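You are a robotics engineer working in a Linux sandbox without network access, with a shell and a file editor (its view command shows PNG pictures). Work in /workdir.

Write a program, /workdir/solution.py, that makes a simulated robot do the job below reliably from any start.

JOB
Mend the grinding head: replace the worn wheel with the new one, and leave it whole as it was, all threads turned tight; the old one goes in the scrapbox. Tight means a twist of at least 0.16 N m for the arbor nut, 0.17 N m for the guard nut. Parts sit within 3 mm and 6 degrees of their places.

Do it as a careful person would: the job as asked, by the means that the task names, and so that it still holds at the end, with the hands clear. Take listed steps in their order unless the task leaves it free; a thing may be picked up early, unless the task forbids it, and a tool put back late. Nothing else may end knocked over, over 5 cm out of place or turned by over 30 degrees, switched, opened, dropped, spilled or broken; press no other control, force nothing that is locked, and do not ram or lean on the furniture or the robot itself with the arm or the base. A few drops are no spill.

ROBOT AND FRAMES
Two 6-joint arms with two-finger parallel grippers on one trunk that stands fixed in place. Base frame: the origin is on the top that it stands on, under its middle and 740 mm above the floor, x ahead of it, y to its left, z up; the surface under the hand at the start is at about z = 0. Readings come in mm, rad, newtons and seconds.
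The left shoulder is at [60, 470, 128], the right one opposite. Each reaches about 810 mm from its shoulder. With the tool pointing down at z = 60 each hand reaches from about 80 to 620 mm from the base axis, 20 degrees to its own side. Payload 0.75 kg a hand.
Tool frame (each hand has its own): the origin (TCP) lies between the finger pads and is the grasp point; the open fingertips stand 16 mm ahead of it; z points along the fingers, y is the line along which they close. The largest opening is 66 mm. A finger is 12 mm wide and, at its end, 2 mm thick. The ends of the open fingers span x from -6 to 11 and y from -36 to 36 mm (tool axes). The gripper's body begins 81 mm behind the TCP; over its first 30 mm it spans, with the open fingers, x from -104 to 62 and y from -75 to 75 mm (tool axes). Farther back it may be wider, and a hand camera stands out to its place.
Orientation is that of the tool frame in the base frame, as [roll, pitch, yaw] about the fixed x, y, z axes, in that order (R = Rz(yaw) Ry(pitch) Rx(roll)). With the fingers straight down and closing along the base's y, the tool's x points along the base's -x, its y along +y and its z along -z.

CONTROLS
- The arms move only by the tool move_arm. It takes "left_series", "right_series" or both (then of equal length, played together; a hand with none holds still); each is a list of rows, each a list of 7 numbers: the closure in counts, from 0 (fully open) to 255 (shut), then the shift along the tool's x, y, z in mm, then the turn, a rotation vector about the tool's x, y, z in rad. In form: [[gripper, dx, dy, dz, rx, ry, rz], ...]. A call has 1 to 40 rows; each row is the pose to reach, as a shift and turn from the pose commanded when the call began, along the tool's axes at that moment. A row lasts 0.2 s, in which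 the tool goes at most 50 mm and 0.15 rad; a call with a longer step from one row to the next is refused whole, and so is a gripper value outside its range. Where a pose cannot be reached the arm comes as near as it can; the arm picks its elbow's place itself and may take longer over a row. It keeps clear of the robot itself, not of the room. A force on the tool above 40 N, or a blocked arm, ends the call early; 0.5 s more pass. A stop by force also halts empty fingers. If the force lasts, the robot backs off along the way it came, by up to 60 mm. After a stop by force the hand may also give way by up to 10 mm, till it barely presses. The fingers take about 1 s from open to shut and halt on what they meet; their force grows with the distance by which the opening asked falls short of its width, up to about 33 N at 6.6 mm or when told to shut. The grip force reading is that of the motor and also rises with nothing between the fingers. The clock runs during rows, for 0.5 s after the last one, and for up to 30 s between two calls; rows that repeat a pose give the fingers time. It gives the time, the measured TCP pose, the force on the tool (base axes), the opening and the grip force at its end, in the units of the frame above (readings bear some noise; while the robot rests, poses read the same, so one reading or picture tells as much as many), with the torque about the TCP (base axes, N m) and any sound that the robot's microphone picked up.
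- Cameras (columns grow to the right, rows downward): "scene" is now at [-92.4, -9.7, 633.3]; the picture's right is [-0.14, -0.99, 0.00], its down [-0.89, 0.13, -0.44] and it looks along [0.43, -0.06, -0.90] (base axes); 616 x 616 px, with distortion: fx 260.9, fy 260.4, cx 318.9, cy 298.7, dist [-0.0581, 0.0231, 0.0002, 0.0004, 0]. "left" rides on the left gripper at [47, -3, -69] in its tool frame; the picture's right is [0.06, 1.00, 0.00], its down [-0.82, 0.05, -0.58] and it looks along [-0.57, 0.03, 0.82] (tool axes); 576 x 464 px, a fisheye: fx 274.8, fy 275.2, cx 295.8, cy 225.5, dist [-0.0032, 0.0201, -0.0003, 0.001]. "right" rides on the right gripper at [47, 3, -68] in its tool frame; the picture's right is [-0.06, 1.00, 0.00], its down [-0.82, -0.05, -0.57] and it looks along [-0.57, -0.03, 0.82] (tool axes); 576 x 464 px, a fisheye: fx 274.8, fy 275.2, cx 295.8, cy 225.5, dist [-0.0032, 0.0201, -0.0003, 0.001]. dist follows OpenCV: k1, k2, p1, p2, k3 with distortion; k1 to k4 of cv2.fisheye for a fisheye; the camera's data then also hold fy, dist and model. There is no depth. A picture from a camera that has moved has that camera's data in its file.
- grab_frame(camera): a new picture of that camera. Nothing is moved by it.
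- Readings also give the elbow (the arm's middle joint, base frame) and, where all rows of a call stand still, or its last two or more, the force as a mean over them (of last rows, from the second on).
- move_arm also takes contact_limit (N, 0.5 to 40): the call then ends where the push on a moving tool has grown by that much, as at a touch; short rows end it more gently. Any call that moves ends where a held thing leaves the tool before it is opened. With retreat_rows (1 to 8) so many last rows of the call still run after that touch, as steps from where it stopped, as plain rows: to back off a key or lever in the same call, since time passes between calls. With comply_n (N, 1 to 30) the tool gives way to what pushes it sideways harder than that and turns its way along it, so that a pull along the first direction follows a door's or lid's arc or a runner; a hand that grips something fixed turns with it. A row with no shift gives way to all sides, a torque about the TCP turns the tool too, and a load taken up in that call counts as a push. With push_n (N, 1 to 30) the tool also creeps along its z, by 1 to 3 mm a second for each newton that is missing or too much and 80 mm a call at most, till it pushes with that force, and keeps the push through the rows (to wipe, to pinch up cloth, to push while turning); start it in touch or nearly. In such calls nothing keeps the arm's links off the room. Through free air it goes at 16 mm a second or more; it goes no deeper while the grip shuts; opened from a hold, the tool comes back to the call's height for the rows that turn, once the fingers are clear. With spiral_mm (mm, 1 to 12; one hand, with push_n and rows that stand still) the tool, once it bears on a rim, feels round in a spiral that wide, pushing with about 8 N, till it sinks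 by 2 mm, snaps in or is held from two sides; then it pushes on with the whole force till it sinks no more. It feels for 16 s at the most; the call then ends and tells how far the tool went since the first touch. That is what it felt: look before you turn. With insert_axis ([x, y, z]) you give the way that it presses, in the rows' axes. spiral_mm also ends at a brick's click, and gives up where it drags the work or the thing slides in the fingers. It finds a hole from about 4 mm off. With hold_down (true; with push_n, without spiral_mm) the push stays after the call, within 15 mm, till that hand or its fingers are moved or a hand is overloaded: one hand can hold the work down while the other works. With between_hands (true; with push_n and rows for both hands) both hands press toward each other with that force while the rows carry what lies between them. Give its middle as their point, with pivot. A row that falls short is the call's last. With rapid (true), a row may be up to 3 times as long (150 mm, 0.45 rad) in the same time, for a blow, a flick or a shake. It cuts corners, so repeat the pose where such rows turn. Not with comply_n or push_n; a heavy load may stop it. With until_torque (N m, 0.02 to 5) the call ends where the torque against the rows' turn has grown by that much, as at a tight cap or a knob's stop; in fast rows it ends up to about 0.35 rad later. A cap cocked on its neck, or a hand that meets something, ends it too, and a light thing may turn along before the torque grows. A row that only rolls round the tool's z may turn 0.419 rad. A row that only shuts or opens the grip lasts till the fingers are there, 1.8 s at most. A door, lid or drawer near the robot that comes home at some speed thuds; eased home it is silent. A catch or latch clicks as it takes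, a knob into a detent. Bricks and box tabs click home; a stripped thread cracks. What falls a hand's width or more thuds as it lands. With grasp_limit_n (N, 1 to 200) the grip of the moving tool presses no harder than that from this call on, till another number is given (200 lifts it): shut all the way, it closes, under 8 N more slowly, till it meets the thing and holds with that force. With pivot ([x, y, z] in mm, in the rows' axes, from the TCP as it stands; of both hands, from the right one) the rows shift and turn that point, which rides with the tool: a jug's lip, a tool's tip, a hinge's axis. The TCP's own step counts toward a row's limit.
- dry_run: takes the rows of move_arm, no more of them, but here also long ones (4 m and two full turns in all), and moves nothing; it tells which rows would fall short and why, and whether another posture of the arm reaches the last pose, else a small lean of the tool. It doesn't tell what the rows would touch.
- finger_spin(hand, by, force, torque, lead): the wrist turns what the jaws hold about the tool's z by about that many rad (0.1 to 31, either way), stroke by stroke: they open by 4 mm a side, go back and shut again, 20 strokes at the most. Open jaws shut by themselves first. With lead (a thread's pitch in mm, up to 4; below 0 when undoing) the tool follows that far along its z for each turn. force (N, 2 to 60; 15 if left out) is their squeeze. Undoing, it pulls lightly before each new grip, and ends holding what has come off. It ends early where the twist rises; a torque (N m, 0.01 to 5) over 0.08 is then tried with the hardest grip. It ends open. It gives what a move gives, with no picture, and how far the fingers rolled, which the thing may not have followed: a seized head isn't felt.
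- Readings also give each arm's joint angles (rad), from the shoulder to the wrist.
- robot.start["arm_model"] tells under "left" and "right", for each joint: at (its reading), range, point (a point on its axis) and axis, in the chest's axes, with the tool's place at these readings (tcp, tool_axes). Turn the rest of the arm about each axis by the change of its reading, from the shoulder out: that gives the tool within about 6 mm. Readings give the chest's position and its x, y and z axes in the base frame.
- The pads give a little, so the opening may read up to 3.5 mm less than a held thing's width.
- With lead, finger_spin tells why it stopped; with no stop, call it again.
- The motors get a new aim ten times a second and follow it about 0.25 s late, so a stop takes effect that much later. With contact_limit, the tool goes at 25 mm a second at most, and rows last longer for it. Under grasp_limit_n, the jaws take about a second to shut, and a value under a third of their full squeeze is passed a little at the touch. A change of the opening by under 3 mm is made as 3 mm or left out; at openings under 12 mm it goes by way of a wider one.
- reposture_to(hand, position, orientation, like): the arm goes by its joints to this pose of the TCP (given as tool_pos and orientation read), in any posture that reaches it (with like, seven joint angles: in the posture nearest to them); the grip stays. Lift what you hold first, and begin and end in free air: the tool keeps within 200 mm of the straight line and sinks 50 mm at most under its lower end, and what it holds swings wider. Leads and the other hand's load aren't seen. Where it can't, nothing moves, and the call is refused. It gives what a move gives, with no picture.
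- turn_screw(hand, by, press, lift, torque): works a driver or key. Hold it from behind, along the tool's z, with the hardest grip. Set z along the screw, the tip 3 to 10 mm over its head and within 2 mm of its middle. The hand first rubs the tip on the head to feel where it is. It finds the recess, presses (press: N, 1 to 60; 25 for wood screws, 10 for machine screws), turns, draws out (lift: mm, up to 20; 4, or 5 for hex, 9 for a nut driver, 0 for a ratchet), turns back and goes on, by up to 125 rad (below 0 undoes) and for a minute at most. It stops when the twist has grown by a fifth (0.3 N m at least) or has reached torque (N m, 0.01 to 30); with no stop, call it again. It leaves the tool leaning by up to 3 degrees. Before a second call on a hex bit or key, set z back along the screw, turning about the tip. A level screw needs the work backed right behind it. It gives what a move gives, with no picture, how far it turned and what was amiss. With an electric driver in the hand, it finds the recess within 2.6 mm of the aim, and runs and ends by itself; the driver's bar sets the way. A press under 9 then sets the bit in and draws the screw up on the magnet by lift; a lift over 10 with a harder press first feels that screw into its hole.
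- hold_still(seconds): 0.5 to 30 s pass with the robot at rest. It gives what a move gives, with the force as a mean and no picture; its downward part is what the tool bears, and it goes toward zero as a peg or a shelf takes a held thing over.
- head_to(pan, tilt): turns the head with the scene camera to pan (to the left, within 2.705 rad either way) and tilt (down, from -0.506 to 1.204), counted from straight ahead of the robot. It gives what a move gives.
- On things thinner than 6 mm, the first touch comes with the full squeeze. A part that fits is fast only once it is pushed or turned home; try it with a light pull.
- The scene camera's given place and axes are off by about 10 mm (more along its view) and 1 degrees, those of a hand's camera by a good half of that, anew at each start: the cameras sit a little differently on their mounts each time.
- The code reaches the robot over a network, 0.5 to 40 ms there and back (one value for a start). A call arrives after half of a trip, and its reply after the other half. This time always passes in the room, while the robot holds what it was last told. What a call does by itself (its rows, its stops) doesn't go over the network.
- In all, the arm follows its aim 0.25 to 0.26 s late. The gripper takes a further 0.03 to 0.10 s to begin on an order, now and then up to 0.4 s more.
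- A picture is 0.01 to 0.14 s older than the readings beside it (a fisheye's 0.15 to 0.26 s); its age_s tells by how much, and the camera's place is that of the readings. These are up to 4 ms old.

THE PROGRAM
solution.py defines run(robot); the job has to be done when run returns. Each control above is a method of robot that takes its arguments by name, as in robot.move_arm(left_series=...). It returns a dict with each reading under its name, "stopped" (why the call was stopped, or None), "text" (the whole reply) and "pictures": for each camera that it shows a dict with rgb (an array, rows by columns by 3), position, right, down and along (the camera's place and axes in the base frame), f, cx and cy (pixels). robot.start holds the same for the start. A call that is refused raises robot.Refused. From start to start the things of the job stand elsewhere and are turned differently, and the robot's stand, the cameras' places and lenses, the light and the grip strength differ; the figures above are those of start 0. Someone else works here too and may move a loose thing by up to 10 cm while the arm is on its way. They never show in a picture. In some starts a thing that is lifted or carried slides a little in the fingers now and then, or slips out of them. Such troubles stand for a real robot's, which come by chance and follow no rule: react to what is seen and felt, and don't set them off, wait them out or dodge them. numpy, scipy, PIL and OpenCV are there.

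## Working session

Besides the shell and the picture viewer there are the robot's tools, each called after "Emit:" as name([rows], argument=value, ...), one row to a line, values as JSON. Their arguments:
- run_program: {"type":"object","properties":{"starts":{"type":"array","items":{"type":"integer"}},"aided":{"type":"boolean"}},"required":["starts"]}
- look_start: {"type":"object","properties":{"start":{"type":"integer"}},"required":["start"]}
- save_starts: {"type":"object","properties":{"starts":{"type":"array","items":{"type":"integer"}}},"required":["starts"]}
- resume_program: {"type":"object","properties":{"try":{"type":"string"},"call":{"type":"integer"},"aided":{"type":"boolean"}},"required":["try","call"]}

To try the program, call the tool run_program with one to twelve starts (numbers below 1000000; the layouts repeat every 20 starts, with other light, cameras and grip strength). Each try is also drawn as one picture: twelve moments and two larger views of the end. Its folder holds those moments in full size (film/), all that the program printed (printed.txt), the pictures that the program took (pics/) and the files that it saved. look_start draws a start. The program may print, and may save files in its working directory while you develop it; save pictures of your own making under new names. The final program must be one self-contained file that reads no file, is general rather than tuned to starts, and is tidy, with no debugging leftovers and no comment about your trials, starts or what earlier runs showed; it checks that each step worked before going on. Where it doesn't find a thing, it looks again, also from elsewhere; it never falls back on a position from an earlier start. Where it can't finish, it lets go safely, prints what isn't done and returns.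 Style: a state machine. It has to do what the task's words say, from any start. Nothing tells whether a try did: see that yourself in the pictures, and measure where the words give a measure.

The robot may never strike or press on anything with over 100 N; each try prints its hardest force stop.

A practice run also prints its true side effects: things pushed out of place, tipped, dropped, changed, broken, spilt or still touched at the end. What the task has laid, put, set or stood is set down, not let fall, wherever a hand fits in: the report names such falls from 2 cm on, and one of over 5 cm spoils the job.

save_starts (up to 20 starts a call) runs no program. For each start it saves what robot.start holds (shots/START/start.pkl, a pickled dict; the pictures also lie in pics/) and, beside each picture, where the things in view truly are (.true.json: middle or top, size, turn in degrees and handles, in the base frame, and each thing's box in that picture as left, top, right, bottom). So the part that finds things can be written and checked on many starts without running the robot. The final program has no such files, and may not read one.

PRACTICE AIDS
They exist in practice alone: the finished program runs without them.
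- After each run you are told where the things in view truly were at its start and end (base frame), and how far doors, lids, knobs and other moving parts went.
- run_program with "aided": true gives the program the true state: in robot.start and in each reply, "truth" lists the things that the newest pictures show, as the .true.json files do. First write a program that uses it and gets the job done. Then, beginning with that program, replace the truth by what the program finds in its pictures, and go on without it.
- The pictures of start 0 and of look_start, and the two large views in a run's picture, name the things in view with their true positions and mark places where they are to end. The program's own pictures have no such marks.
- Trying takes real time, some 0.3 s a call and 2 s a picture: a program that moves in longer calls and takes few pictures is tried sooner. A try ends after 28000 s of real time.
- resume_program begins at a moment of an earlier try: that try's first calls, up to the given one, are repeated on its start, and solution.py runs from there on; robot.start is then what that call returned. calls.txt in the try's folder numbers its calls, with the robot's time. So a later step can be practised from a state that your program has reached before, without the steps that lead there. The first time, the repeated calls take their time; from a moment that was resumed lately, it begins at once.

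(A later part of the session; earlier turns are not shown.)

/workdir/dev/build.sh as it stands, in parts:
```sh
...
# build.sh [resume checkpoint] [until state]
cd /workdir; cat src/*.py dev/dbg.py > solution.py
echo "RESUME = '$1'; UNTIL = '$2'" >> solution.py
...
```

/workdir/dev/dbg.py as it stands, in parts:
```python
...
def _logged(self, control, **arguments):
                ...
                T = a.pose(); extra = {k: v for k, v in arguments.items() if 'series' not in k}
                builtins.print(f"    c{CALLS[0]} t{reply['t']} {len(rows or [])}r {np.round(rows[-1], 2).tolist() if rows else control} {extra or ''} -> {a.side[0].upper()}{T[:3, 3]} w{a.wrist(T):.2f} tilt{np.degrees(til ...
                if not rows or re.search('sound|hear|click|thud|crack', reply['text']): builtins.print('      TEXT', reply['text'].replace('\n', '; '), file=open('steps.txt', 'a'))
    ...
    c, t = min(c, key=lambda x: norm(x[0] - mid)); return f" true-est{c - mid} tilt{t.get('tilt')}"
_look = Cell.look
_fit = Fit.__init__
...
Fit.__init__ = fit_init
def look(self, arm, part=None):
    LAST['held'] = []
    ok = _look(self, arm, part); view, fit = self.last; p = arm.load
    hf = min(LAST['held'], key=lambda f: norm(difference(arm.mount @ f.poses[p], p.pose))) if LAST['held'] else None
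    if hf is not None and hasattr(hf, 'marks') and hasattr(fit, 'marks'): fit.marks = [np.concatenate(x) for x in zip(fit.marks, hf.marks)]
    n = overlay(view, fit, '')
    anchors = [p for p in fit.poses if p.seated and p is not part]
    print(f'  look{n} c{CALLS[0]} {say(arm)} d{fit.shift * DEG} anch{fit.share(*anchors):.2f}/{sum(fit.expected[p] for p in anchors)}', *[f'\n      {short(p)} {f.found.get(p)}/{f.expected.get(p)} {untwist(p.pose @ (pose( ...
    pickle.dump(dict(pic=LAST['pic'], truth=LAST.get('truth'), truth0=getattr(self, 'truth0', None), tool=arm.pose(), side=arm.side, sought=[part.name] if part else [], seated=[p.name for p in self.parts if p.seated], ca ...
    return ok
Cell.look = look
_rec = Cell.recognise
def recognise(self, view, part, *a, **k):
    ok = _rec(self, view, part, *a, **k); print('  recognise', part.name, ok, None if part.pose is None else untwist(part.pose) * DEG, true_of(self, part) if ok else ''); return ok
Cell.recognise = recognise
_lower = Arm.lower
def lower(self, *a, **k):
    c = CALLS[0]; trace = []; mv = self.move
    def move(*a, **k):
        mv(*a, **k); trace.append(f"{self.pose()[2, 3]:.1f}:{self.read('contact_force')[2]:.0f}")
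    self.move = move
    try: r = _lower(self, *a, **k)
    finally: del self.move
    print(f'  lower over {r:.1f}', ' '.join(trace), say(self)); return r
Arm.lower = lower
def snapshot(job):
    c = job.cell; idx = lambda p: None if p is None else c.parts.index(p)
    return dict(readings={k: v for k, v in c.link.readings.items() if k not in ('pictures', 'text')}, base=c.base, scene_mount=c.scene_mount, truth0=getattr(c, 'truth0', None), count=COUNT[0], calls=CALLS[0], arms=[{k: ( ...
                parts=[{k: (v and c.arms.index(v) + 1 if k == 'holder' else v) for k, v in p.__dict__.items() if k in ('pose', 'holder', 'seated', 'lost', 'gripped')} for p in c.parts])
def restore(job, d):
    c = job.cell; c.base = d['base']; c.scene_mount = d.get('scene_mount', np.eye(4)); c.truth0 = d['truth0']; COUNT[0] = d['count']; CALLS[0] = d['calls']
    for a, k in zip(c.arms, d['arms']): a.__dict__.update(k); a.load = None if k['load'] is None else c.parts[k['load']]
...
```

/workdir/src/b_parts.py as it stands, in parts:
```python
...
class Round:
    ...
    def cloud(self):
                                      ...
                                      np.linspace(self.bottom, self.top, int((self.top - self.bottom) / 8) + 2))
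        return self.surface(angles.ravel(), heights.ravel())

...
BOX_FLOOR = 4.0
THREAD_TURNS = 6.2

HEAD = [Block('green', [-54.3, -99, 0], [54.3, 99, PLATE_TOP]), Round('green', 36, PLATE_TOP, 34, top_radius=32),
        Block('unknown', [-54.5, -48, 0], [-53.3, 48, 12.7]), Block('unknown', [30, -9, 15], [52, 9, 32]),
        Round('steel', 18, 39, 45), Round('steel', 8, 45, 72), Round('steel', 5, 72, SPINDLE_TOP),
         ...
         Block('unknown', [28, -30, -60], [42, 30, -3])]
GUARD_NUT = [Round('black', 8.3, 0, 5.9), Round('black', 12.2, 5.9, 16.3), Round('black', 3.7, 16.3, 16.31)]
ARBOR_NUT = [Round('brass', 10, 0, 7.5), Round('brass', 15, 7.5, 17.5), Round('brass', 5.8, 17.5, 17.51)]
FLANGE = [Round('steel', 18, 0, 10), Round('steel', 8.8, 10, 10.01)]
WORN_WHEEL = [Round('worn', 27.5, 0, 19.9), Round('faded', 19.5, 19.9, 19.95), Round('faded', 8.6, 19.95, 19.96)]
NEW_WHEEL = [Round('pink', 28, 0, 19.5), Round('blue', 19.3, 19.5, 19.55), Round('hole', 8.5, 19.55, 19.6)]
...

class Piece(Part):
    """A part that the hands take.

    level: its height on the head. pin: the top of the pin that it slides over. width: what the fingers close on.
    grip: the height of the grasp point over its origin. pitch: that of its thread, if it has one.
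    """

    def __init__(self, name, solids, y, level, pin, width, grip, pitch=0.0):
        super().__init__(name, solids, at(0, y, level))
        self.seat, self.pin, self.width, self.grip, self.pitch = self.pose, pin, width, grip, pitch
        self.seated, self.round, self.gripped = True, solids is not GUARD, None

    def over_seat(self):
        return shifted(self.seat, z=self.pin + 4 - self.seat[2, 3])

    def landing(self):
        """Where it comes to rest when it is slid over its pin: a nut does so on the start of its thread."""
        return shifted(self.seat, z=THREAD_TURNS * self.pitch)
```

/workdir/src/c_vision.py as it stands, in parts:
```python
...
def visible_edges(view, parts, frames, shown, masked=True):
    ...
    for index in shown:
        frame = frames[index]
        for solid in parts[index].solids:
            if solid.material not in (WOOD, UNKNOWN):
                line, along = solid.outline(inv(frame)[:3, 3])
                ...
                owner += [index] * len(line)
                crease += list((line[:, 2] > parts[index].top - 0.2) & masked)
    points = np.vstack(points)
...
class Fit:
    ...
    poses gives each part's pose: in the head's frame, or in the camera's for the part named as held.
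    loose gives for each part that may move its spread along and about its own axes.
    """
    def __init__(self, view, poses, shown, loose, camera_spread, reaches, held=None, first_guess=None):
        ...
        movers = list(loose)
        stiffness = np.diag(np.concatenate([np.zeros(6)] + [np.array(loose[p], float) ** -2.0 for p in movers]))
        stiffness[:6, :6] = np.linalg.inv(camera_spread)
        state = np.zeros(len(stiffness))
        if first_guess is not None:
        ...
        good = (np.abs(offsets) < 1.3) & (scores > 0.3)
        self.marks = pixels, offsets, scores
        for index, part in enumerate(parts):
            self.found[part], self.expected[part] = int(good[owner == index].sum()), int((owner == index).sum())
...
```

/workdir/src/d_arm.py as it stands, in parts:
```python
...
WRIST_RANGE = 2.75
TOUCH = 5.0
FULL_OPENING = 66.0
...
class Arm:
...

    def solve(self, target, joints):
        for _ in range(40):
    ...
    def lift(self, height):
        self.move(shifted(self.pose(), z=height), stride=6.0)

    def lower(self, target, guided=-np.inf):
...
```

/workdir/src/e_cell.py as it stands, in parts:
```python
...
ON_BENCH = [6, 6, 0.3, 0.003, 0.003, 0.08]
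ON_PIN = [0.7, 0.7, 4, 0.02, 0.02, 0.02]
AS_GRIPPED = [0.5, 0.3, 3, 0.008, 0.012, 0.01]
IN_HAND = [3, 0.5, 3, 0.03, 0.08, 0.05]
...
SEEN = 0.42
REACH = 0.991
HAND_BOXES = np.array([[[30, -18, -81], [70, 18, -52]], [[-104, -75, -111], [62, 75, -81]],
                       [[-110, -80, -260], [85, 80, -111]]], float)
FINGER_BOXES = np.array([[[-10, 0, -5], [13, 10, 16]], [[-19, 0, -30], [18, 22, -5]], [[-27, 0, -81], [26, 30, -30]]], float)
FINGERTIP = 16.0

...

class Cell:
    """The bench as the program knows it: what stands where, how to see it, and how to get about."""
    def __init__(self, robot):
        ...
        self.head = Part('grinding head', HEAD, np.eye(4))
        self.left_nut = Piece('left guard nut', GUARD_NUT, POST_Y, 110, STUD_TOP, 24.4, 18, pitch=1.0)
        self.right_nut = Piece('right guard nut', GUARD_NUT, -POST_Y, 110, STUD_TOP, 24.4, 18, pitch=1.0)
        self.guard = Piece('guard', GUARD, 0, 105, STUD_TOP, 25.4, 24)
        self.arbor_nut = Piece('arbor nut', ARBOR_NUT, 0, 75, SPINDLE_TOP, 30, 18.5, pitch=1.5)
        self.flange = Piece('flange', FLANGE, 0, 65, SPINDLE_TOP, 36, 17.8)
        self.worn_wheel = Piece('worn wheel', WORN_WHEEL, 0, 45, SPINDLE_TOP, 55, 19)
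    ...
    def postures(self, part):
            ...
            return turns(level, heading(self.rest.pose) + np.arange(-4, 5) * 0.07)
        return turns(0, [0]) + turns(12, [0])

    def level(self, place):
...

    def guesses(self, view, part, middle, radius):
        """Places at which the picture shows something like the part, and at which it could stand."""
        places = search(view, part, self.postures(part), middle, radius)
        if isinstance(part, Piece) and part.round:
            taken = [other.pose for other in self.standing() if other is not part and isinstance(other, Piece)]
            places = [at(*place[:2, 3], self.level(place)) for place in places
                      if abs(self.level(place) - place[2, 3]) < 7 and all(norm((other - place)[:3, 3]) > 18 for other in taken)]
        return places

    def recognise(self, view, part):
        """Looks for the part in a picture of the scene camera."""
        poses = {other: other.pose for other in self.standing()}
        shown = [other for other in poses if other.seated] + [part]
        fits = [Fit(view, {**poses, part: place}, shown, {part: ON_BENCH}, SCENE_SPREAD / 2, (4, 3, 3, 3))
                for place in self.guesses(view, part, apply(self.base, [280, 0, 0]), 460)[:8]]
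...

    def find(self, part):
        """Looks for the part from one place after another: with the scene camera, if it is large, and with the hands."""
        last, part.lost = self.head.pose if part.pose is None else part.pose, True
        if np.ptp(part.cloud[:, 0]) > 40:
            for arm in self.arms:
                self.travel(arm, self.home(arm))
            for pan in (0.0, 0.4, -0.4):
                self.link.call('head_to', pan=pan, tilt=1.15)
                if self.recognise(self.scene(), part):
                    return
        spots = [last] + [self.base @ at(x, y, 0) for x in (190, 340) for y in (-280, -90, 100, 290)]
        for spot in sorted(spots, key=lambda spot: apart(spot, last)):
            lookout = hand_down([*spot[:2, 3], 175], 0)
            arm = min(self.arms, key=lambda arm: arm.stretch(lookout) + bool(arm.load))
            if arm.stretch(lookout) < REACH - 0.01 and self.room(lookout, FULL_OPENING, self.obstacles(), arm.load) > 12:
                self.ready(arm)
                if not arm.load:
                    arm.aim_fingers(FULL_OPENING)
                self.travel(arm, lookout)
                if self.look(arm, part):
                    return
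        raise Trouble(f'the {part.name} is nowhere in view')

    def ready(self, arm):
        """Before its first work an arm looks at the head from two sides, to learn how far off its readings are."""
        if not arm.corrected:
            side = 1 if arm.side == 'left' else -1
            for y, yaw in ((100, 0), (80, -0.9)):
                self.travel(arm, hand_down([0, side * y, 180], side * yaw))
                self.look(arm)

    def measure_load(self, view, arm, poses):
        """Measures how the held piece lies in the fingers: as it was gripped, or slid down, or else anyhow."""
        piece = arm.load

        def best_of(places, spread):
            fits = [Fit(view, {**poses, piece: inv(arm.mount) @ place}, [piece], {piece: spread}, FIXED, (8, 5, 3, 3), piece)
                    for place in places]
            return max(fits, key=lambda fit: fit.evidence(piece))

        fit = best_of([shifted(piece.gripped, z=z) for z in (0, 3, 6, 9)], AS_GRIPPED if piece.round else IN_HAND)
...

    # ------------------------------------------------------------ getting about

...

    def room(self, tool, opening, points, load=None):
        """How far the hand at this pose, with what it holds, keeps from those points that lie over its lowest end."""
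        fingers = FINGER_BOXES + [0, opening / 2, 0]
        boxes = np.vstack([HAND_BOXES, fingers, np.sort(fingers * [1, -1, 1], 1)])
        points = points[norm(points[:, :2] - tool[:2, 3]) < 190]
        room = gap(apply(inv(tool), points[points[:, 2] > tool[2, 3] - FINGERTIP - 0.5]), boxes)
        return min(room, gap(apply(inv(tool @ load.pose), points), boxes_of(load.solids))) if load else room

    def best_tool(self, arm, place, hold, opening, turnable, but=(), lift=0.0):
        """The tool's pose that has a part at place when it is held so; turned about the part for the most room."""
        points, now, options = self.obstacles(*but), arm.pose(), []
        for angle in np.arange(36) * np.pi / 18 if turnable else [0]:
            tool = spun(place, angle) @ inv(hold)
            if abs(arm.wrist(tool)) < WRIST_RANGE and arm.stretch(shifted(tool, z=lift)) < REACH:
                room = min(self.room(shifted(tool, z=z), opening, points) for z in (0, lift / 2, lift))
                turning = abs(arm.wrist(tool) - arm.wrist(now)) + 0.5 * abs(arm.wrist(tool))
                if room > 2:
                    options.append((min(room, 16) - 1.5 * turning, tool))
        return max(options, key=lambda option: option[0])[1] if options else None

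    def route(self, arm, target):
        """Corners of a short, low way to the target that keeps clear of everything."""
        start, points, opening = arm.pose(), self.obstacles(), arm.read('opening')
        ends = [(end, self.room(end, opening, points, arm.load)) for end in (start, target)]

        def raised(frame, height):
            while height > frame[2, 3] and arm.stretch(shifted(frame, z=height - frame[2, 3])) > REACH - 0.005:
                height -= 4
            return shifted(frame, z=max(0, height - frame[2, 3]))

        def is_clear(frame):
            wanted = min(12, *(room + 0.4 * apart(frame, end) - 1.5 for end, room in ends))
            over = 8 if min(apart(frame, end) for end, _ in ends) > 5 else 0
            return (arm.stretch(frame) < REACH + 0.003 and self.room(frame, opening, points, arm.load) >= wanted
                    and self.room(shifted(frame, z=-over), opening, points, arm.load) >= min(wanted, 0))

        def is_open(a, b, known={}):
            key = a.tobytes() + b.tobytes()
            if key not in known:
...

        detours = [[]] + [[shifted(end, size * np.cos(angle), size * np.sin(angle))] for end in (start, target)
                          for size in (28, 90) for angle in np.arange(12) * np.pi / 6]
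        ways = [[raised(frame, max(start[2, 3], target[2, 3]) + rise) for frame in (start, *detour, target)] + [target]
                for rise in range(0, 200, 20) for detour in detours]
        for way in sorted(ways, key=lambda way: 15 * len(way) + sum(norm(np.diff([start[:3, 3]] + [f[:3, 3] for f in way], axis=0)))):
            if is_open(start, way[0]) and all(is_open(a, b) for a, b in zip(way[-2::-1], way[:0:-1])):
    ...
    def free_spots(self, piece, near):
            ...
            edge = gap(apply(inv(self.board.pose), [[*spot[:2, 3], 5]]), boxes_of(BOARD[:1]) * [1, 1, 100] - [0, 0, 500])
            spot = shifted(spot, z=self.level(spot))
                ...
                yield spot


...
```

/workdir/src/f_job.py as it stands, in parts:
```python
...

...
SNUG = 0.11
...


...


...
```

View /workdir/view/a.jpg

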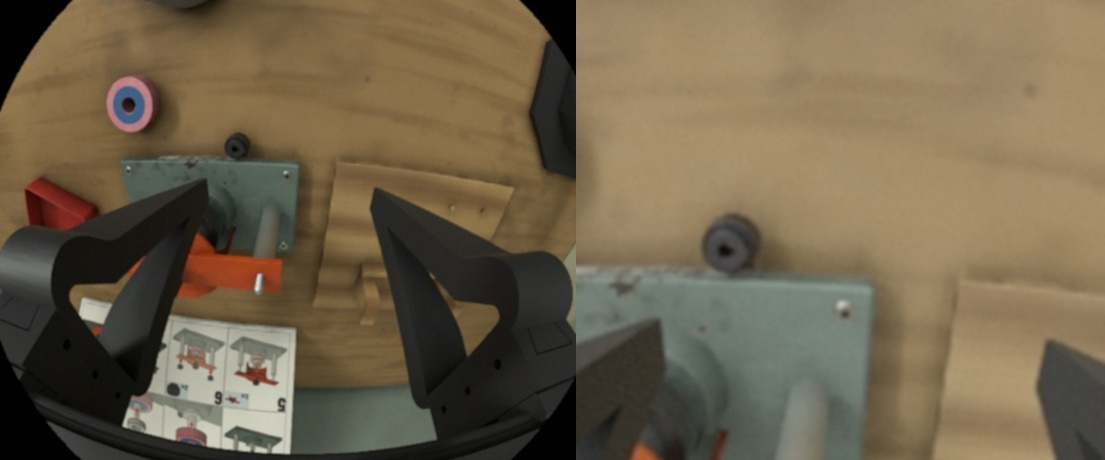

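```bash
cd /workdir; cp -r src src_019 && python3 - <<'E'
import re
def sub(f, a, b, n=1):
    s=open(f).read(); assert s.count(a)>=1, (f,a); open(f,'w').write(s.replace(a,b) if n==0 else s.replace(a,b,n))
G='src/a_geom.py'
sub(G,'''def hand_down(position, yaw):
    return pose(rot([0, 0, yaw]) @ DOWN, position)
''','''def tipped(yaw, lean):
    return rot([0, 0, yaw]) @ rot([0, lean, 0])


def hand_down(position, yaw, lean=0.0):
    return pose(tipped(yaw, lean) @ DOWN, position)


def backed(tool, distance):
    return tool @ at(0, 0, -distance)
''')
sub(G,'''    """Turn about the vertical of a part, or of a tool that points down."""''','''    """Turn about the vertical of a part or tool whose y axis is level."""''')
sub(G,'''def tilt(frame):
    return np.arccos(min(1.0, abs(frame[2, 2])))
''','''def tilt(frame):
    """How far a part is tipped over about its y axis."""
    return np.arctan2(-frame[2, 0], frame[2, 2])


def is_upright(frame):
    return frame[2, 2] > np.cos(0.2)


def is_level(frame):
    """Whether a part stands upright or upside down."""
    return abs(frame[2, 2]) > np.cos(0.2)
''')
P='src/b_parts.py'
sub(P,'''        return self.surface(angles.ravel(), heights.ravel())''','''        rim = self.surface(angles.ravel(), heights.ravel())
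        return np.vstack([rim, [[*self.middle, z] for z in heights[:, 0]]])''')
sub(P,'''GUARD_NUT = [Round('black', 8.3, 0, 5.9), Round('black', 12.2, 5.9, 16.3), Round('black', 3.7, 16.3, 16.31)]
ARBOR_NUT = [Round('brass', 10, 0, 7.5), Round('brass', 15, 7.5, 17.5), Round('brass', 5.8, 17.5, 17.51)]''',
'''GUARD_NUT = [Round('black', 8.3, 0, 5.9), Round('black', 12.2, 5.9, 16.3),
             *[Round('black', 3.7, z, z + 0.01) for z in (-0.01, 16.3)]]
ARBOR_NUT = [Round('brass', 10, 0, 7.5), Round('brass', 15, 7.5, 17.5),
             *[Round('brass', 5.8, z, z + 0.01) for z in (-0.01, 17.5)]]''')
s=open(P).read(); i=s.index('class Piece(Part):')
s=s[:i]+'''class Piece(Part):
    """A part that the hands take.

    level: its height on the head. pin: the top of the pin that it slides over. width: what the fingers close on.
    waist, grip: the heights over its origin of the middle of that, and of the grasp point. pitch: that of its thread.
    """

    def __init__(self, name, solids, y, level, pin, width, waist, grip, pitch=0.0):
        super().__init__(name, solids, at(0, y, level))
        self.seat, self.pin, self.width, self.waist, self.grip, self.pitch = self.pose, pin, width, waist, grip, pitch
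        self.seated, self.round, self.gripped = True, solids is not GUARD, None

    def over_seat(self):
        return shifted(self.seat, z=self.pin + 4 - self.seat[2, 3])

    def landing(self):
        """Where it comes to rest when it is slid over its pin: a nut does so on the start of its thread."""
        return shifted(self.seat, z=THREAD_TURNS * self.pitch)

    def middle(self, place):
        return apply(place, self.waist * UP)

    def bottom(self, place):
        return apply(place, self.cloud)[:, 2].min()

    def laid(self, rotation, spot):
        """Its pose when it lies on that spot, turned so."""
        place = pose(rotation, spot - rotation @ UP * self.waist)
        return shifted(place, z=spot[2] - self.bottom(place))

    def postures(self, count):
        """The ways in which it may come to lie after a fall; the tipped ones in so many directions."""
        level = [tipped(0, 0), tipped(0, np.pi)][:1 + bool(self.pitch)]
        return level + [tipped(yaw, lean) for yaw in np.arange(count) * 2 * np.pi / count
                        for lean in (NUT_ON_BOTH_RIMS if self.pitch else DISC_ON_AN_EDGE, np.pi / 2)]

    def tidied(self, place):
        """The same lie, with the y axis level."""
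        axis = place[:3, 2]
        if is_upright(place):
            return at(*place[:3, 3], heading(place))
        lean = np.pi if is_level(place) else np.arccos(axis[2])
        return pose(tipped(np.arctan2(axis[1], axis[0]), lean), place[:3, 3])
'''
s=s.replace("THREAD_TURNS = 6.2\n","THREAD_TURNS = 6.2\nNUT_ON_BOTH_RIMS = 0.985\nDISC_ON_AN_EDGE = 0.45\n")
open(P,'w').write(s)
V='src/c_vision.py'
sub(V,'''        frame = frames[index]
        for solid''','''        frame = frames[index]
        fallen = isinstance(parts[index], Piece) and not is_upright(view.camera @ frame)
        for solid''')
sub(V,'''crease += list((line[:, 2] > parts[index].top - 0.2) & masked)''','''crease += list(((line[:, 2] > parts[index].top - 0.2) | fallen) & masked)''')
sub(V,'''    loose gives for each part that may move its spread along and about its own axes.''','''    loose gives for each part that may move its spread along and about the head's axes, or its own if it is held.''')
sub(V,'''        stiffness = np.diag(np.concatenate([np.zeros(6)] + [np.array(loose[p], float) ** -2.0 for p in movers]))
        stiffness[:6, :6] = np.linalg.inv(camera_spread)
''','''        axes = [np.eye(6) if p is held else np.kron(np.eye(2), poses[p][:3, :3]) for p in movers]
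        stiffness = block_diag(np.linalg.inv(camera_spread),
                               *[a.T @ np.diag(np.array(loose[p]) ** -2.0) @ a for p, a in zip(movers, axes)])
''')
sub(V,'''        self.marks = pixels, offsets, scores
''','')
sub(G,'''from scipy.spatial''','''from scipy.linalg import block_diag
from scipy.spatial''')
A='src/d_arm.py'
sub(A,'''TOUCH = 5.0''','''REACH = 0.991
EASY_REACH = 0.972
TOUCH = 5.0''')
sub(A,'''    def solve(self, target, joints):''','''    def bends_to(self, target, least):
        """Whether the wrist can bend to this pose: at least that far down from the forearm's line, and not too far."""
        offset = apply(target, [0, 0, -self.hand]) - self.shoulder
        dip = np.arccos(min(1.0, self.stretch(target))) - np.arcsin(offset[2] / norm(offset))
        ahead, _, over = target[:3, 2] @ tipped(np.arctan2(offset[1], offset[0]), dip)
        return -over > np.sin(least) and ahead > -0.45

    def reaches(self, target):
        return (self.stretch(target) < REACH and self.bends_to(target, 0.35)
                and abs(self.wrist(target)) + 0.7 * abs(tilt(target[:3, :3] @ DOWN)) < WRIST_RANGE)

    def solve(self, target, joints):''')
sub(A,'''        self.move(shifted(self.pose(), z=height), stride=6.0)
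''','''        self.move(self.raised(self.pose(), height, REACH), stride=6.0)

    def raised(self, frame, height, limit):
        """The pose that much higher, or as high as the arm reaches."""
        while height > 0 and self.stretch(shifted(frame, z=height)) > limit:
            height -= 2
        return shifted(frame, z=max(0, height))
''')

C='src/e_cell.py'
s=open(C).read()
s=s.replace('''ON_PIN = [0.7, 0.7, 4, 0.02, 0.02, 0.02]
''','''FALLEN = [6, 6, 1.5, 0.1, 0.1, 0.2]
ON_PIN = [0.7, 0.7, 0.6, 0.02, 0.02, 0.02]
ON_THREAD = [0.7, 0.7, 4, 0.02, 0.02, 0.02]
''').replace('REACH = 0.991\n','')
s=s.replace('''HAND_BOXES = np.array([[[30, -18, -81], [70, 18, -52]], [[-104, -75, -111], [62, 75, -81]],
                       [[-110, -80, -260], [85, 80, -111]]], float)
''','''HAND_BOXES = np.array([[[30, -18, -81], [70, 18, -52]], [[-104, -75, -111], [62, 75, -81]],
                       [[-110, -80, -260], [85, 80, -111]]], float)
HAND_CORNERS = np.array([[70, 0, -52], [-104, 0, -81]], float)
''')
a=s.index('class Cell:')
s=s[:a]+'''def boxes_of(solids):
    return np.array([[solid.low, solid.high] for solid in solids])


def on_pin(part, place):
    return (isinstance(part, Piece) and apart(part.seat, place) < 5 and place[2, 3] > part.seat[2, 3] - 5
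            and is_upright(place))


def freedom(part, place):
    """How far a part may be from that place."""
    if on_pin(part, place):
        return ON_THREAD if part.pitch else ON_PIN
    return FALLEN if isinstance(part, Piece) and not is_upright(place) else ON_BENCH


class Sight:
    """A picture of a hand's camera, on which places of one part are tried. It also measures the held piece."""

    def __init__(self, arm, part, standing):
        self.arm, self.part, self.view = arm, part, arm.link.picture(arm.side)
        self.view.hide_fingers(arm.mount, arm.read('opening'))
        self.spread = arm.camera_spread()
        self.view.camera = arm.pose() @ arm.mount
        self.poses = {other: other.pose for other in standing}
        self.anchors = [other for other in standing if other.seated and other is not part]
        if arm.load:
            self.measure_load(arm.load)
            self.poses[arm.load] = inv(arm.mount) @ arm.load.pose

    def measure_load(self, piece):
        """Measures how the held piece lies in the fingers: as it was gripped, or slid down, or else anyhow."""
        def best_of(places, spread):
            fits = [Fit(self.view, {**self.poses, piece: inv(self.arm.mount) @ place}, [piece], {piece: spread}, FIXED,
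                        (8, 5, 3, 3), piece) for place in places]
            return max(fits, key=lambda fit: fit.evidence(piece))

        fit = best_of([shifted(piece.gripped, z=z) for z in (0, 3, 6, 9)], AS_GRIPPED if piece.round else IN_HAND)
        if fit.share(piece) < SEEN + 0.1:
            leaning = best_of([twist([x, 0, z, roll, pitch, 0]) @ piece.gripped for x in (-3, 3) for z in (0, 5)
                               for roll, pitch in ((0, -0.2), (0, 0.2), (-0.2, 0), (0.2, 0))], IN_HAND)
            fit = leaning if leaning.share(piece) > fit.share(piece) + 0.15 else fit
        if fit.share(piece) > SEEN:
            piece.pose = self.arm.mount @ fit.poses[piece]

    def fit(self, place=None, reaches=(12, 8, 5, 3), first_guess=None):
        if place is None:
            return Fit(self.view, self.poses, self.anchors, {}, self.spread, reaches, self.arm.load, first_guess)
        return Fit(self.view, {**self.poses, self.part: place}, self.anchors + [self.part],
                   {self.part: freedom(self.part, place)}, self.spread, reaches, self.arm.load)

    def adopt(self, fit, seen):
        """Corrects the arm by the fit, and the part too if it was seen."""
        part = self.part
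        if seen:
            part.pose, part.lost = fit.poses[part], False
            part.seated = on_pin(part, part.pose)
            if isinstance(part, Piece) and part.round:
                part.pose = part.tidied(part.pose)
        if fit.share(*self.anchors, *[part] * seen) > 0.3:
            self.arm.learn(fit)
            self.arm.corrected = True


'''+s[a:]
s=s[:s.rindex('\n\ndef boxes_of')]
for a,b in (("STUD_TOP, 24.4, 18,","STUD_TOP, 24.4, 11.1, 18,"),("25.4, 24)","25.4, 22, 24)"),("30, 18.5,","30, 12.5, 18.5,"),("36, 17.8)","36, 5, 17.8)"),("55, 19)","55, 10, 19)"),("56, 19)","56, 10, 19)")):
    assert a in s; s=s.replace(a,b)
s=s.replace("        return turns(0, [0]) + turns(12, [0])\n","        return [part.laid(rotation, level * UP) for rotation in part.postures(6 * part.lost) for level in (0, 12)]\n")
a=s.index('    def guesses('); b=s.index('    def recognise(')
s=s[:a]+'''    def guesses(self, view, part, middle, radius):
        """Places at which the picture shows something like the part, and at which it could stand."""
        places = search(view, part, self.postures(part), middle, radius)
        if not (isinstance(part, Piece) and part.round):
            return places
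        points, possible = self.obstacles(part), []
        for place in places:
            level, middle = self.level(place), part.middle(place)
            around = points[(points[:, 2] > level + 3) & (points[:, 2] < level + part.top)]
            if abs(level - part.bottom(place)) < 7 and norm(around[:, :2] - middle[:2]).min(initial=99) > part.width / 2 - 6:
                possible.append(shifted(place, z=level - part.bottom(place)))
        return possible

'''+s[b:]
s=s.replace("{part: ON_BENCH}, SCENE_SPREAD / 2","{part: freedom(part, place)}, SCENE_SPREAD / 2")
a=s.index('    def find(self, part):'); b=s.index('    def ready(')
s=s[:a]+'''    def find(self, part):
        """Looks for the part from one place after another: with the hands and, if it is large, with the scene camera."""
        last = self.head.pose if part.pose is None else part.pose
        spots = [last] + [self.base @ at(x, y, 0) for x in (190, 340) for y in (-280, -90, 100, 290)]
        tries = [partial(self.look_out, part, spot) for spot in sorted(spots, key=lambda spot: apart(spot, last))]
        if np.ptp(part.cloud[:, 0]) > 40:
            tries[1:1] = [partial(self.look_round, part, pan) for pan in (0.0, 0.4, -0.4)]
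        for sees_it in tries:
            part.lost = True
            if sees_it() and (part.seated or not (isinstance(part, Piece) and part.round) or self.examine(part)):
                return
        part.lost = True
        raise Trouble(f'the {part.name} is nowhere in view')

    def look_round(self, part, pan):
        for arm in self.arms:
            self.travel(arm, self.home(arm))
        self.link.call('head_to', pan=pan, tilt=1.15)
        part.seated = False
        return self.recognise(self.scene(), part)

    def look_out(self, part, spot):
        lookouts = [hand_down([*spot[:2, 3], 175], 0)]
        return self.visit(lookouts) is not None and self.look(self.visit(lookouts), part)

    def visit(self, lookouts):
        """Takes a hand, an empty one by choice, to the first of these poses that can be reached; gives its arm."""
        points = self.obstacles()
        for lookout in lookouts:
            for arm in sorted(self.arms, key=lambda arm: arm.stretch(lookout) + bool(arm.load)):
                if (arm.stretch(lookout) < REACH - 0.01 and arm.reaches(lookout)
                        and self.room(lookout, FULL_OPENING, points, arm.load) > 10):
                    self.ready(arm)
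                    if not arm.load:
                        arm.aim_fingers(FULL_OPENING)
                    self.travel(arm, lookout)
                    return arm
        return None

    def examine(self, piece):
        """Tells how a piece lies that may have fallen, by close looks from several sides. Gives whether it is there."""
        rotations = piece.postures(12)
        found, expected = np.zeros((2, len(rotations)))
        for yaw in (0.0, 1.9, -1.9, 1.0, -1.0, 2.8):
            middle = piece.middle(piece.pose)
            arm = self.visit([hand_down(middle + tipped(yaw, 0) @ [-back, 0, height], yaw)
                              for back, height in ((30, 35), (70, 35), (50, 70), (110, 70))])
            if arm is None:
                continue
            sight = Sight(arm, piece, self.standing())
            spot = np.r_[piece.middle(sight.fit(piece.pose).poses[piece])[:2], self.level(piece.pose)]
            fits = [sight.fit(piece.laid(rotation, spot), (8, 5, 3, 3)) for rotation in rotations]
            found += [fit.found[piece] for fit in fits]
            expected += [fit.expected[piece] for fit in fits]
            best = np.argmax(found - 0.5 * expected)
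            sight.adopt(fits[best], fits[best].share(piece) > SEEN)
            if expected[best] > 240:
                break
        return (found / (expected + 20)).max() > SEEN

'''+s[b:]
s=s.replace('''        lookouts = [hand_down([*spot[:2, 3], 175], 0)]
        return self.visit(lookouts) is not None and self.look(self.visit(lookouts), part)
''','''        arm = self.visit([hand_down([*spot[:2, 3], 175], 0)])
        return arm is not None and self.look(arm, part)
''')
a=s.index('    def measure_load(self, view, arm, poses):'); b=s.index('    # ------------------------------------------------------------ getting about')
s=s[:a]+'''    def look(self, arm, part=None):
        """Corrects the arm by a picture of its camera, and measures the held piece and the part, if that is seen."""
        sight = Sight(arm, part, self.standing())
        if arm.corrected:
            fit = sight.fit(sight.poses.get(part))
        else:
            starts = [np.r_[0, 0, 0, x, y, 0] * 0.08 for x in range(-2, 3) for y in range(-2, 3)]
            fit = max((sight.fit(None, (20, 14, 9, 5, 3), start) for start in starts), key=lambda f: f.share(*sight.anchors))
            if fit.share(*sight.anchors) < SEEN:
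                raise Trouble(f'the {arm.side} camera does not show the head')
        if part is not None and (part.lost or fit.share(part) < SEEN + 0.2):
            fits = [sight.fit(place) for place in self.other_places(sight.view, part)] + [fit] * (not part.lost)
            fit = max(fits, key=lambda f: f.evidence(part), default=fit)
        seen = part in fit.poses and fit.share(part) > SEEN + 0.13 * part.lost
        sight.adopt(fit, seen)
        return seen

    def other_places(self, view, part):
        """Where else a part may be that is not where it was thought to be."""
        if not isinstance(part, Piece):
            on_its_pin = []
        else:
            on_its_pin = [shifted(part.seat, z=z) for z in np.arange(0, part.pin - part.seat[2, 3], 4.0)]
        if part.lost:
            return on_its_pin + self.guesses(view, part, view.camera[:3, 3], 260)[:12]
        if part.seated:
            return on_its_pin
        around = [shifted(part.pose, *rot([0, 0, turn])[:2, 0] * 12) for turn in np.arange(6) * np.pi / 3]
        return around + self.guesses(view, part, part.pose[:3, 3], 140)[:5] * is_upright(part.pose)

'''+s[b:]
a=s.index('    def room(self'); b=s.index('        def is_open(')
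s=s[:a]+'''    def room(self, tool, opening, points, load=None):
        """How far the hand at this pose, with what it holds, keeps from the bench and the points.

        What lies under the fingertips does not count for the fingers.
        """
        fingers = FINGER_BOXES + [0, opening / 2, 0]
        points = points[norm(points[:, :2] - backed(tool, 120)[:2, 3]) < 240]
        local, higher = apply(inv(tool), points), points[:, 2] > backed(tool, -FINGERTIP)[2, 3] - 0.5
        room = min(gap(local, HAND_BOXES), apply(tool, HAND_CORNERS)[:, 2].min(),
                   gap(local[higher], np.vstack([fingers, np.sort(fingers * [1, -1, 1], 1)])))
        return min(room, gap(apply(inv(tool @ load.pose), points), boxes_of(load.solids))) if load else room

    def best_tool(self, arm, tools, opening, lift, but=()):
        """Of these poses of the tool the one with the most room, there and up to lift higher, and the least turning."""
        points, now, options = self.obstacles(*but), arm.pose(), []
        for tool in tools:
            way = [shifted(tool, z=z) for z in (2.5, lift / 2, lift)] + [backed(tool, lift)]
            if all(map(arm.reaches, way)):
                room = min(self.room(frame, opening, points) for frame in way)
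                turning = abs(arm.wrist(tool) - arm.wrist(now)) + 0.5 * abs(arm.wrist(tool))
                if room > 2:
                    options.append((min(room, 16) - 1.5 * turning, tool))
        return max(options, key=lambda option: option[0])[1] if options else None

    def route(self, arm, target):
        """Corners of a short, low way to the target that keeps clear of everything."""
        start, points, opening = arm.pose(), self.obstacles(), arm.read('opening')
        ends = [(end, self.room(end, opening, points, arm.load)) for end in (start, target)]
        longest, known = max(REACH, arm.stretch(start)) + 0.003, {}

        def is_clear(frame):
            wanted = min(12, *(room + 0.4 * apart(frame, end) - 1.5 for end, room in ends))
            over = 8 if min(apart(frame, end) for end, _ in ends) > 5 else 0
            return (arm.stretch(frame) < longest and arm.bends_to(frame, 0.15)
                    and self.room(frame, opening, points, arm.load) >= wanted
                    and self.room(shifted(frame, z=-over), opening, points, arm.load) >= min(wanted, 0))

'''+s[b:]
s=s.replace("def is_open(a, b, known={}):","def is_open(a, b):")
s=s.replace('''        detours = [[]] + [[shifted(end, size * np.cos(angle), size * np.sin(angle))] for end in (start, target)
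                          for size in (28, 90) for angle in np.arange(12) * np.pi / 6]
        ways = [[raised(frame, max(start[2, 3], target[2, 3]) + rise) for frame in (start, *detour, target)] + [target]
                for rise in range(0, 200, 20) for detour in detours]
''','''        straight = [hand_down(end[:3, 3], heading(end)) for end in (start, target)]
        detours = [[], straight] + [[shifted(end, size * np.cos(angle), size * np.sin(angle))] for end in straight
                                    for size in (28, 90) for angle in np.arange(12) * np.pi / 6]
        ways = [[arm.raised(frame, max(start[2, 3], target[2, 3]) + rise - frame[2, 3], REACH - 0.005)
                 for frame in (start, *detour, target)] + [target] for rise in range(0, 200, 20) for detour in detours]
''')
s=s.replace('''            spot = shifted(spot, z=self.level(spot))
            around = points[points[:, 2] > spot[2, 3] + 2]
            if abs(edge) > radius + 20 and norm(around[:, :2] - spot[:2, 3]).min() > radius + 25:
                yield spot''','''            around = points[points[:, 2] > self.level(spot) + 2]
            if abs(edge) > radius + 20 and norm(around[:, :2] - spot[:2, 3]).min() > radius + 25:
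                yield np.r_[spot[:2, 3], self.level(spot)]''')
open(C,'w').write(s)
sub(G,'import cv2\n','from functools import partial\n\nimport cv2\n')

J='src/f_job.py'
s=open(J).read()
a=s.index('PAD_MIDDLE = 2.0'); b=s.index('class Job:')
s=s[:a]+'''PAD_MIDDLE = 2.0
LOWEST_GRIP = 20.5
MOST_LEAN = 0.7
YAWS = np.arange(36) * np.pi / 18
SNUG = 0.11
TIGHT = 0.25
FULL_TWIST = 0.34
ATTEMPTS = 6


def grasp(piece, place, yaw, lean=0.0):
    """The tool's pose that has the piece at that place between its pads, the fingertips just off the ground."""
    middle = piece.middle(place)
    ahead = (middle[2] - piece.bottom(place) - 1.8 - 4.5 * abs(np.sin(lean))) / np.cos(lean)
    return hand_down(middle, yaw, lean) @ at(-PAD_MIDDLE, 0, -max(piece.grip - piece.waist, FINGERTIP - ahead))


def tilt_in(piece, yaw):
    """How far the lying piece is tipped over about the line of fingers that are turned so."""
    return np.arctan2(piece.pose[:3, 2] @ tipped(yaw, 0)[:, 0], piece.pose[2, 2])


def tilt_held(piece):
    """How far the held piece is tipped over when the tool points straight down."""
    return tilt(DOWN @ piece.pose[:3, :3])


'''+s[b:]
s=s.replace('''        arm = self.take(piece)
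        self.put(arm, self.parking(piece, [arm]))
''','''        self.park(self.take(piece), [])
''')
s=s.replace('''        if not piece.seated:
            self.slide_on(''','''        if not piece.seated or piece.pose[2, 3] > piece.landing()[2, 3] + 3:
            self.slide_on(''')
a=s.index('    def arm_for('); b=s.index('    def close_on(')
s=s[:a]+'''    def able(self, piece, *places):
        """The arms that have the piece at all these places with ease, the best first; at least that one."""
        def stretch(arm):
            return max((arm.stretch(hand_down(place[:3, 3] + piece.grip * UP, 0)) for place in places), default=0)
        best, other = sorted(self.cell.arms, key=stretch)
        return [best, other] if stretch(other) < (EASY_REACH if piece.round else REACH) else [best]

    def take(self, piece, *goals):
        """Gets the piece upright into a hand that also reaches the goals, by way of the bench if need be.

        Gives that arm.
        """
        cell = self.cell
        for _ in range(16):
            finishers = self.able(piece, *goals)
            if piece.lost:
                cell.find(piece)
            elif piece.holder in finishers and abs(tilt_held(piece)) < 0.3:
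                return piece.holder
            elif piece.holder:
                self.park(piece.holder, [] if piece.holder in finishers else finishers)
            elif piece.seated and piece.pitch:
                self.unscrew(self.able(piece, piece.over_seat())[0], piece)
            else:
                origin = shifted(piece.pose, z=self.hover(piece))
                starters = self.able(piece, origin)
                direct = [arm for arm in self.able(piece, origin, *goals) if arm in starters and arm in finishers]
                self.pick(piece, *self.choose_grasp(piece, list(dict.fromkeys(direct + starters + cell.arms))))
        raise Trouble(f'the {piece.name} could not be taken')

    def hover(self, piece):
        """How far the hand rises from its grip to have the piece clear of where it stood."""
        if piece.seated:
            return max(piece.over_seat()[2, 3] - piece.pose[2, 3], 5)
        return piece.top + 20 if piece.round else 70

    def approach(self, piece):
        """How far from its grip the hand stops to look at the piece."""
        return max(self.hover(piece), piece.top + FINGERTIP + 8 - piece.grip)

    def choose_grasp(self, piece, arms):
        """The arm, the tool's pose and the opening for the grip that has room and is the straightest on the piece."""
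        level = piece.round and is_level(piece.pose)
        yaws = YAWS if level else heading(piece.pose) + np.array([0, np.pi][:1 + piece.round])
        groups = {}
        for lean in np.array([0] if piece.seated else [0, -0.5, 0.5, -1, 1]) * MOST_LEAN:
            for yaw in yaws:
                askew = round(abs(wrap(tilt_in(piece, yaw) - lean)), 1)
                groups.setdefault(askew, []).append(grasp(piece, piece.pose, yaw, lean))
        for askew in sorted(groups):
            for arm in arms:
                for opening in (min(piece.width + 16, FULL_OPENING), piece.width + 6):
                    tool = self.cell.best_tool(arm, groups[askew], opening, self.approach(piece), [piece])
                    if tool is not None:
                        return arm, tool, opening
        piece.lost = True
        raise Trouble(f'no hand can get at the {piece.name}')

    def pick(self, piece, arm, tool, opening):
        """Takes the piece; returns without it if it turns out to be somewhere else."""
        cell, yaw, lean = self.cell, heading(tool), tilt(tool[:3, :3] @ DOWN)
        cell.ready(arm)
        arm.grip(opening)
        cell.travel(arm, backed(tool, self.approach(piece)))
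        for distance in (7, 0):
            before = piece.pose
            if not cell.look(arm, piece) and not piece.seated:
                piece.lost = True
                return
            if apart(before, piece.pose) > 15:
                return
            if not (piece.round and is_level(piece.pose)):
                yaw += wrap(2 * (heading(piece.pose) - yaw)) / 2
            tool = grasp(piece, piece.pose, yaw, lean)
            if distance:
                arm.settle(backed(tool, self.approach(piece)), within=1.5)
            arm.move(backed(tool, distance), stride=6.0)
        arm.settle(tool, within=0.9)
        height = self.hover(piece)
        self.close_on(arm, piece)
        self.hold(arm, piece)
        self.draw_up(arm, height)

'''+s[b:]
s=s.replace('''            arm.grip(piece.width + 16)
            raise Trouble(f'the fingers did not''','''            arm.grip(piece.width + 10)
            piece.lost = not piece.seated
            raise Trouble(f'the fingers did not''')
s=s.replace('''        tool = arm.pose()
        piece.pose = inv(tool) @ at(*piece.pose[:3, 3], heading(tool if piece.round else piece.pose))
''','''        tool = arm.pose()
        yaw = heading(tool if piece.round else piece.pose)
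        piece.pose = inv(tool) @ pose(tipped(yaw, tilt_in(piece, yaw)), piece.pose[:3, 3])
''')
a=s.index('    def parking('); b=s.index('    def hover_at(')
s=s[:a]+'''    def park(self, arm, takers):
        """Sets the held piece down nearby, where one of the takers can get at it, and as upright as the hand can lean.

        One that would only fall back on its head is set down upside down.
        """
        cell, piece, held = self.cell, arm.load, tilt_held(arm.load)
        lean = np.clip(-held, -MOST_LEAN, MOST_LEAN)
        if abs(held + lean) > 1.95:
            lean = np.clip(wrap(np.pi - held), -MOST_LEAN, MOST_LEAN)
        height, points = piece.top + 20, cell.obstacles()

        def has_room(taker, spot):
            tools = [grasp(piece, at(*spot), yaw) for yaw in YAWS[::2]]
            if taker.stretch(shifted(tools[0], z=height)) > EASY_REACH - 0.01:
                return False
            tool = cell.best_tool(taker, tools, FULL_OPENING, height)
            return tool is not None and cell.room(tool, FULL_OPENING, points) > 12

        for spot in cell.free_spots(piece, arm.pose()):
            place = piece.laid(tipped(0, held + lean), spot)
            if all(has_room(taker, spot) for taker in [arm, *takers[:1]]) and self.tool_at(arm, place, height) is not None:
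                self.bring(arm, place, height)
                cell.look(arm)
                return self.put(arm, place)
        raise Trouble(f'there is no free place for the {piece.name}')

    def tool_at(self, arm, place, height):
        piece = arm.load
        tools = [spun(place, yaw) @ inv(piece.pose) for yaw in (YAWS if piece.round else [0])]
        return self.cell.best_tool(arm, tools, piece.width + 9, height)

    def bring(self, arm, place, height):
        """Takes the held piece to that height over the place."""
        tool = self.tool_at(arm, place, height)
        if tool is None:
            raise Trouble(f'there is no room for the hand to set the {arm.load.name} down')
        self.cell.travel(arm, shifted(tool, z=height))

'''+s[b:]
a=s.index('    def put(self'); b=s.index('    def slide_on(')
s=s[:a]+'''    def put(self, arm, place):
        """Lowers the held piece onto the place under it. One that is let go tipped over has to be looked for anew."""
        piece = arm.load
        over = arm.lower(self.line_up(arm, place, (arm.pose() @ piece.pose)[2, 3] - place[2, 3], 1.2))
        if abs(over) > 5 and is_upright(place):
            arm.lift(self.hover(piece) - over)
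            raise Trouble(f'the {piece.name} does not come to rest where it should')
        self.let_go(arm, place[2, 3])
        piece.lost = not is_upright(place) or not self.cell.look(arm, piece)
        if piece.lost and is_upright(place):
            raise Trouble(f'the {piece.name} is not where it was set down')

    def put_straight_down(self, arm):
        arm.lower(shifted(arm.pose(), z=-(arm.pose() @ arm.load.pose)[2, 3]))
        self.let_go(arm, (arm.pose() @ arm.load.pose)[2, 3])

    def let_go(self, arm, level):
        piece = arm.load
        place = arm.pose() @ piece.pose
        piece.pose, piece.holder, arm.load = piece.tidied(shifted(place, z=level - place[2, 3])), None, None
        arm.grip(piece.width + 8)
        arm.lift(apply(piece.pose, piece.cloud)[:, 2].max() + FINGERTIP + 8 - arm.pose()[2, 3])

'''+s[b:]
s=s.replace('''    def unscrew(self, arm, nut):
''','''    def unscrew(self, arm, nut):
        self.cell.ready(arm)
''')
s=s.replace("arm = self.arm_for(nut, nut.over_seat())","arm = self.able(nut, nut.over_seat())[0]")
s=s.replace("        print('   twists', np.round(twists, 2).tolist())\n","")
open(J,'w').write(s)

D='dev/dbg.py'
s=open(D).read()
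a=s.index('_look = Cell.look'); b=s.index('_rec = Cell.recognise')
s=s[:a]+'''_fit = Fit.__init__; _edges = View.find_edges
def find_edges(self, pixels, *a):
    r = _edges(self, pixels, *a); LAST['marks'] = (pixels, *r); return r
View.find_edges = find_edges
def fit_init(self, view, poses, shown, *a, **k):
    LAST['marks'] = None
    _fit(self, view, poses, shown, *a, **k)
    if LAST['marks'] is not None: self.marks = LAST['marks']
    if len(shown) == 1 and list(shown)[0].holder: LAST.setdefault('held', []).append(self)
Fit.__init__ = fit_init
_adopt = Sight.adopt
def adopt(sight, fit, ok):
    _adopt(sight, fit, ok); view, arm, part, self = sight.view, sight.arm, sight.part, JOB[0].cell; p = arm.load
    hf = min(LAST['held'], key=lambda f: norm(difference(arm.mount @ f.poses[p], p.pose))) if LAST.get('held') and p else None
    LAST['held'] = []
    if hf is not None and hasattr(hf, 'marks') and hasattr(fit, 'marks'): fit.marks = [np.concatenate(x) for x in zip(fit.marks, hf.marks)]
    n = overlay(view, fit, '')
    anchors = sight.anchors
    def show(p):
        T = pose(DOWN, [0, 0, 0]) @ p.pose if p.holder else p.pose
        return f"{p.pose[:3, 3]} h{np.degrees(heading(T)):.0f} t{np.degrees(tilt(T)):.0f}"
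    print(f'  look{n} c{CALLS[0]} {say(arm)} d{fit.shift * DEG} anch{fit.share(*anchors):.2f}/{sum(fit.expected[p] for p in anchors)}', *[f'\\n      {short(p)} {f.found.get(p)}/{f.expected.get(p)} {show(p)}{true_of(self, p)}' for p, f in ((part, fit), (arm.load, hf)) if p is not None and p.pose is not None and f is not None], '' if ok or part is None else 'NOT OK')
    pickle.dump(dict(pic=LAST['pic'], truth=LAST.get('truth'), truth0=getattr(self, 'truth0', None), tool=arm.pose(), side=arm.side, sought=[part.name] if part else [], seated=[p.name for p in self.parts if p.seated], camera=fit.camera, guess=view.camera, spread=sight.spread, mount=arm.mount, opening=arm.read('opening'), held=arm.load and arm.load.name, gripped=arm.load and arm.load.gripped, base=self.base, poses={p.name: (fit.camera @ fit.poses[p] if p.holder else fit.poses[p]) for p in fit.poses}), open(f'v{n:03d}.pkl', 'wb'))
Sight.adopt = adopt
def slant(T): return np.arccos(min(1, abs(T[2, 2])))
_pull = Job.pull_up
def pull_up(self, arm, nut):
    c = CALLS[0]; r = _pull(self, arm, nut); print(f'   pull_up {nut.name} {r:.2f} in {CALLS[0] - c}'); return r
Job.pull_up = pull_up
'''+s[b:]
s=s.replace("tilt{np.degrees(tilt(T)):.1f}","tilt{np.degrees(slant(T)):.1f}")
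open(D,'w').write(s)
E
bash dev/build.sh; sed -n '/def run(robot)/,$p' dev/x7.py | head -30; python3 -m pyflakes solution.py 2>/dev/null | head
```

```text
(no output)
```

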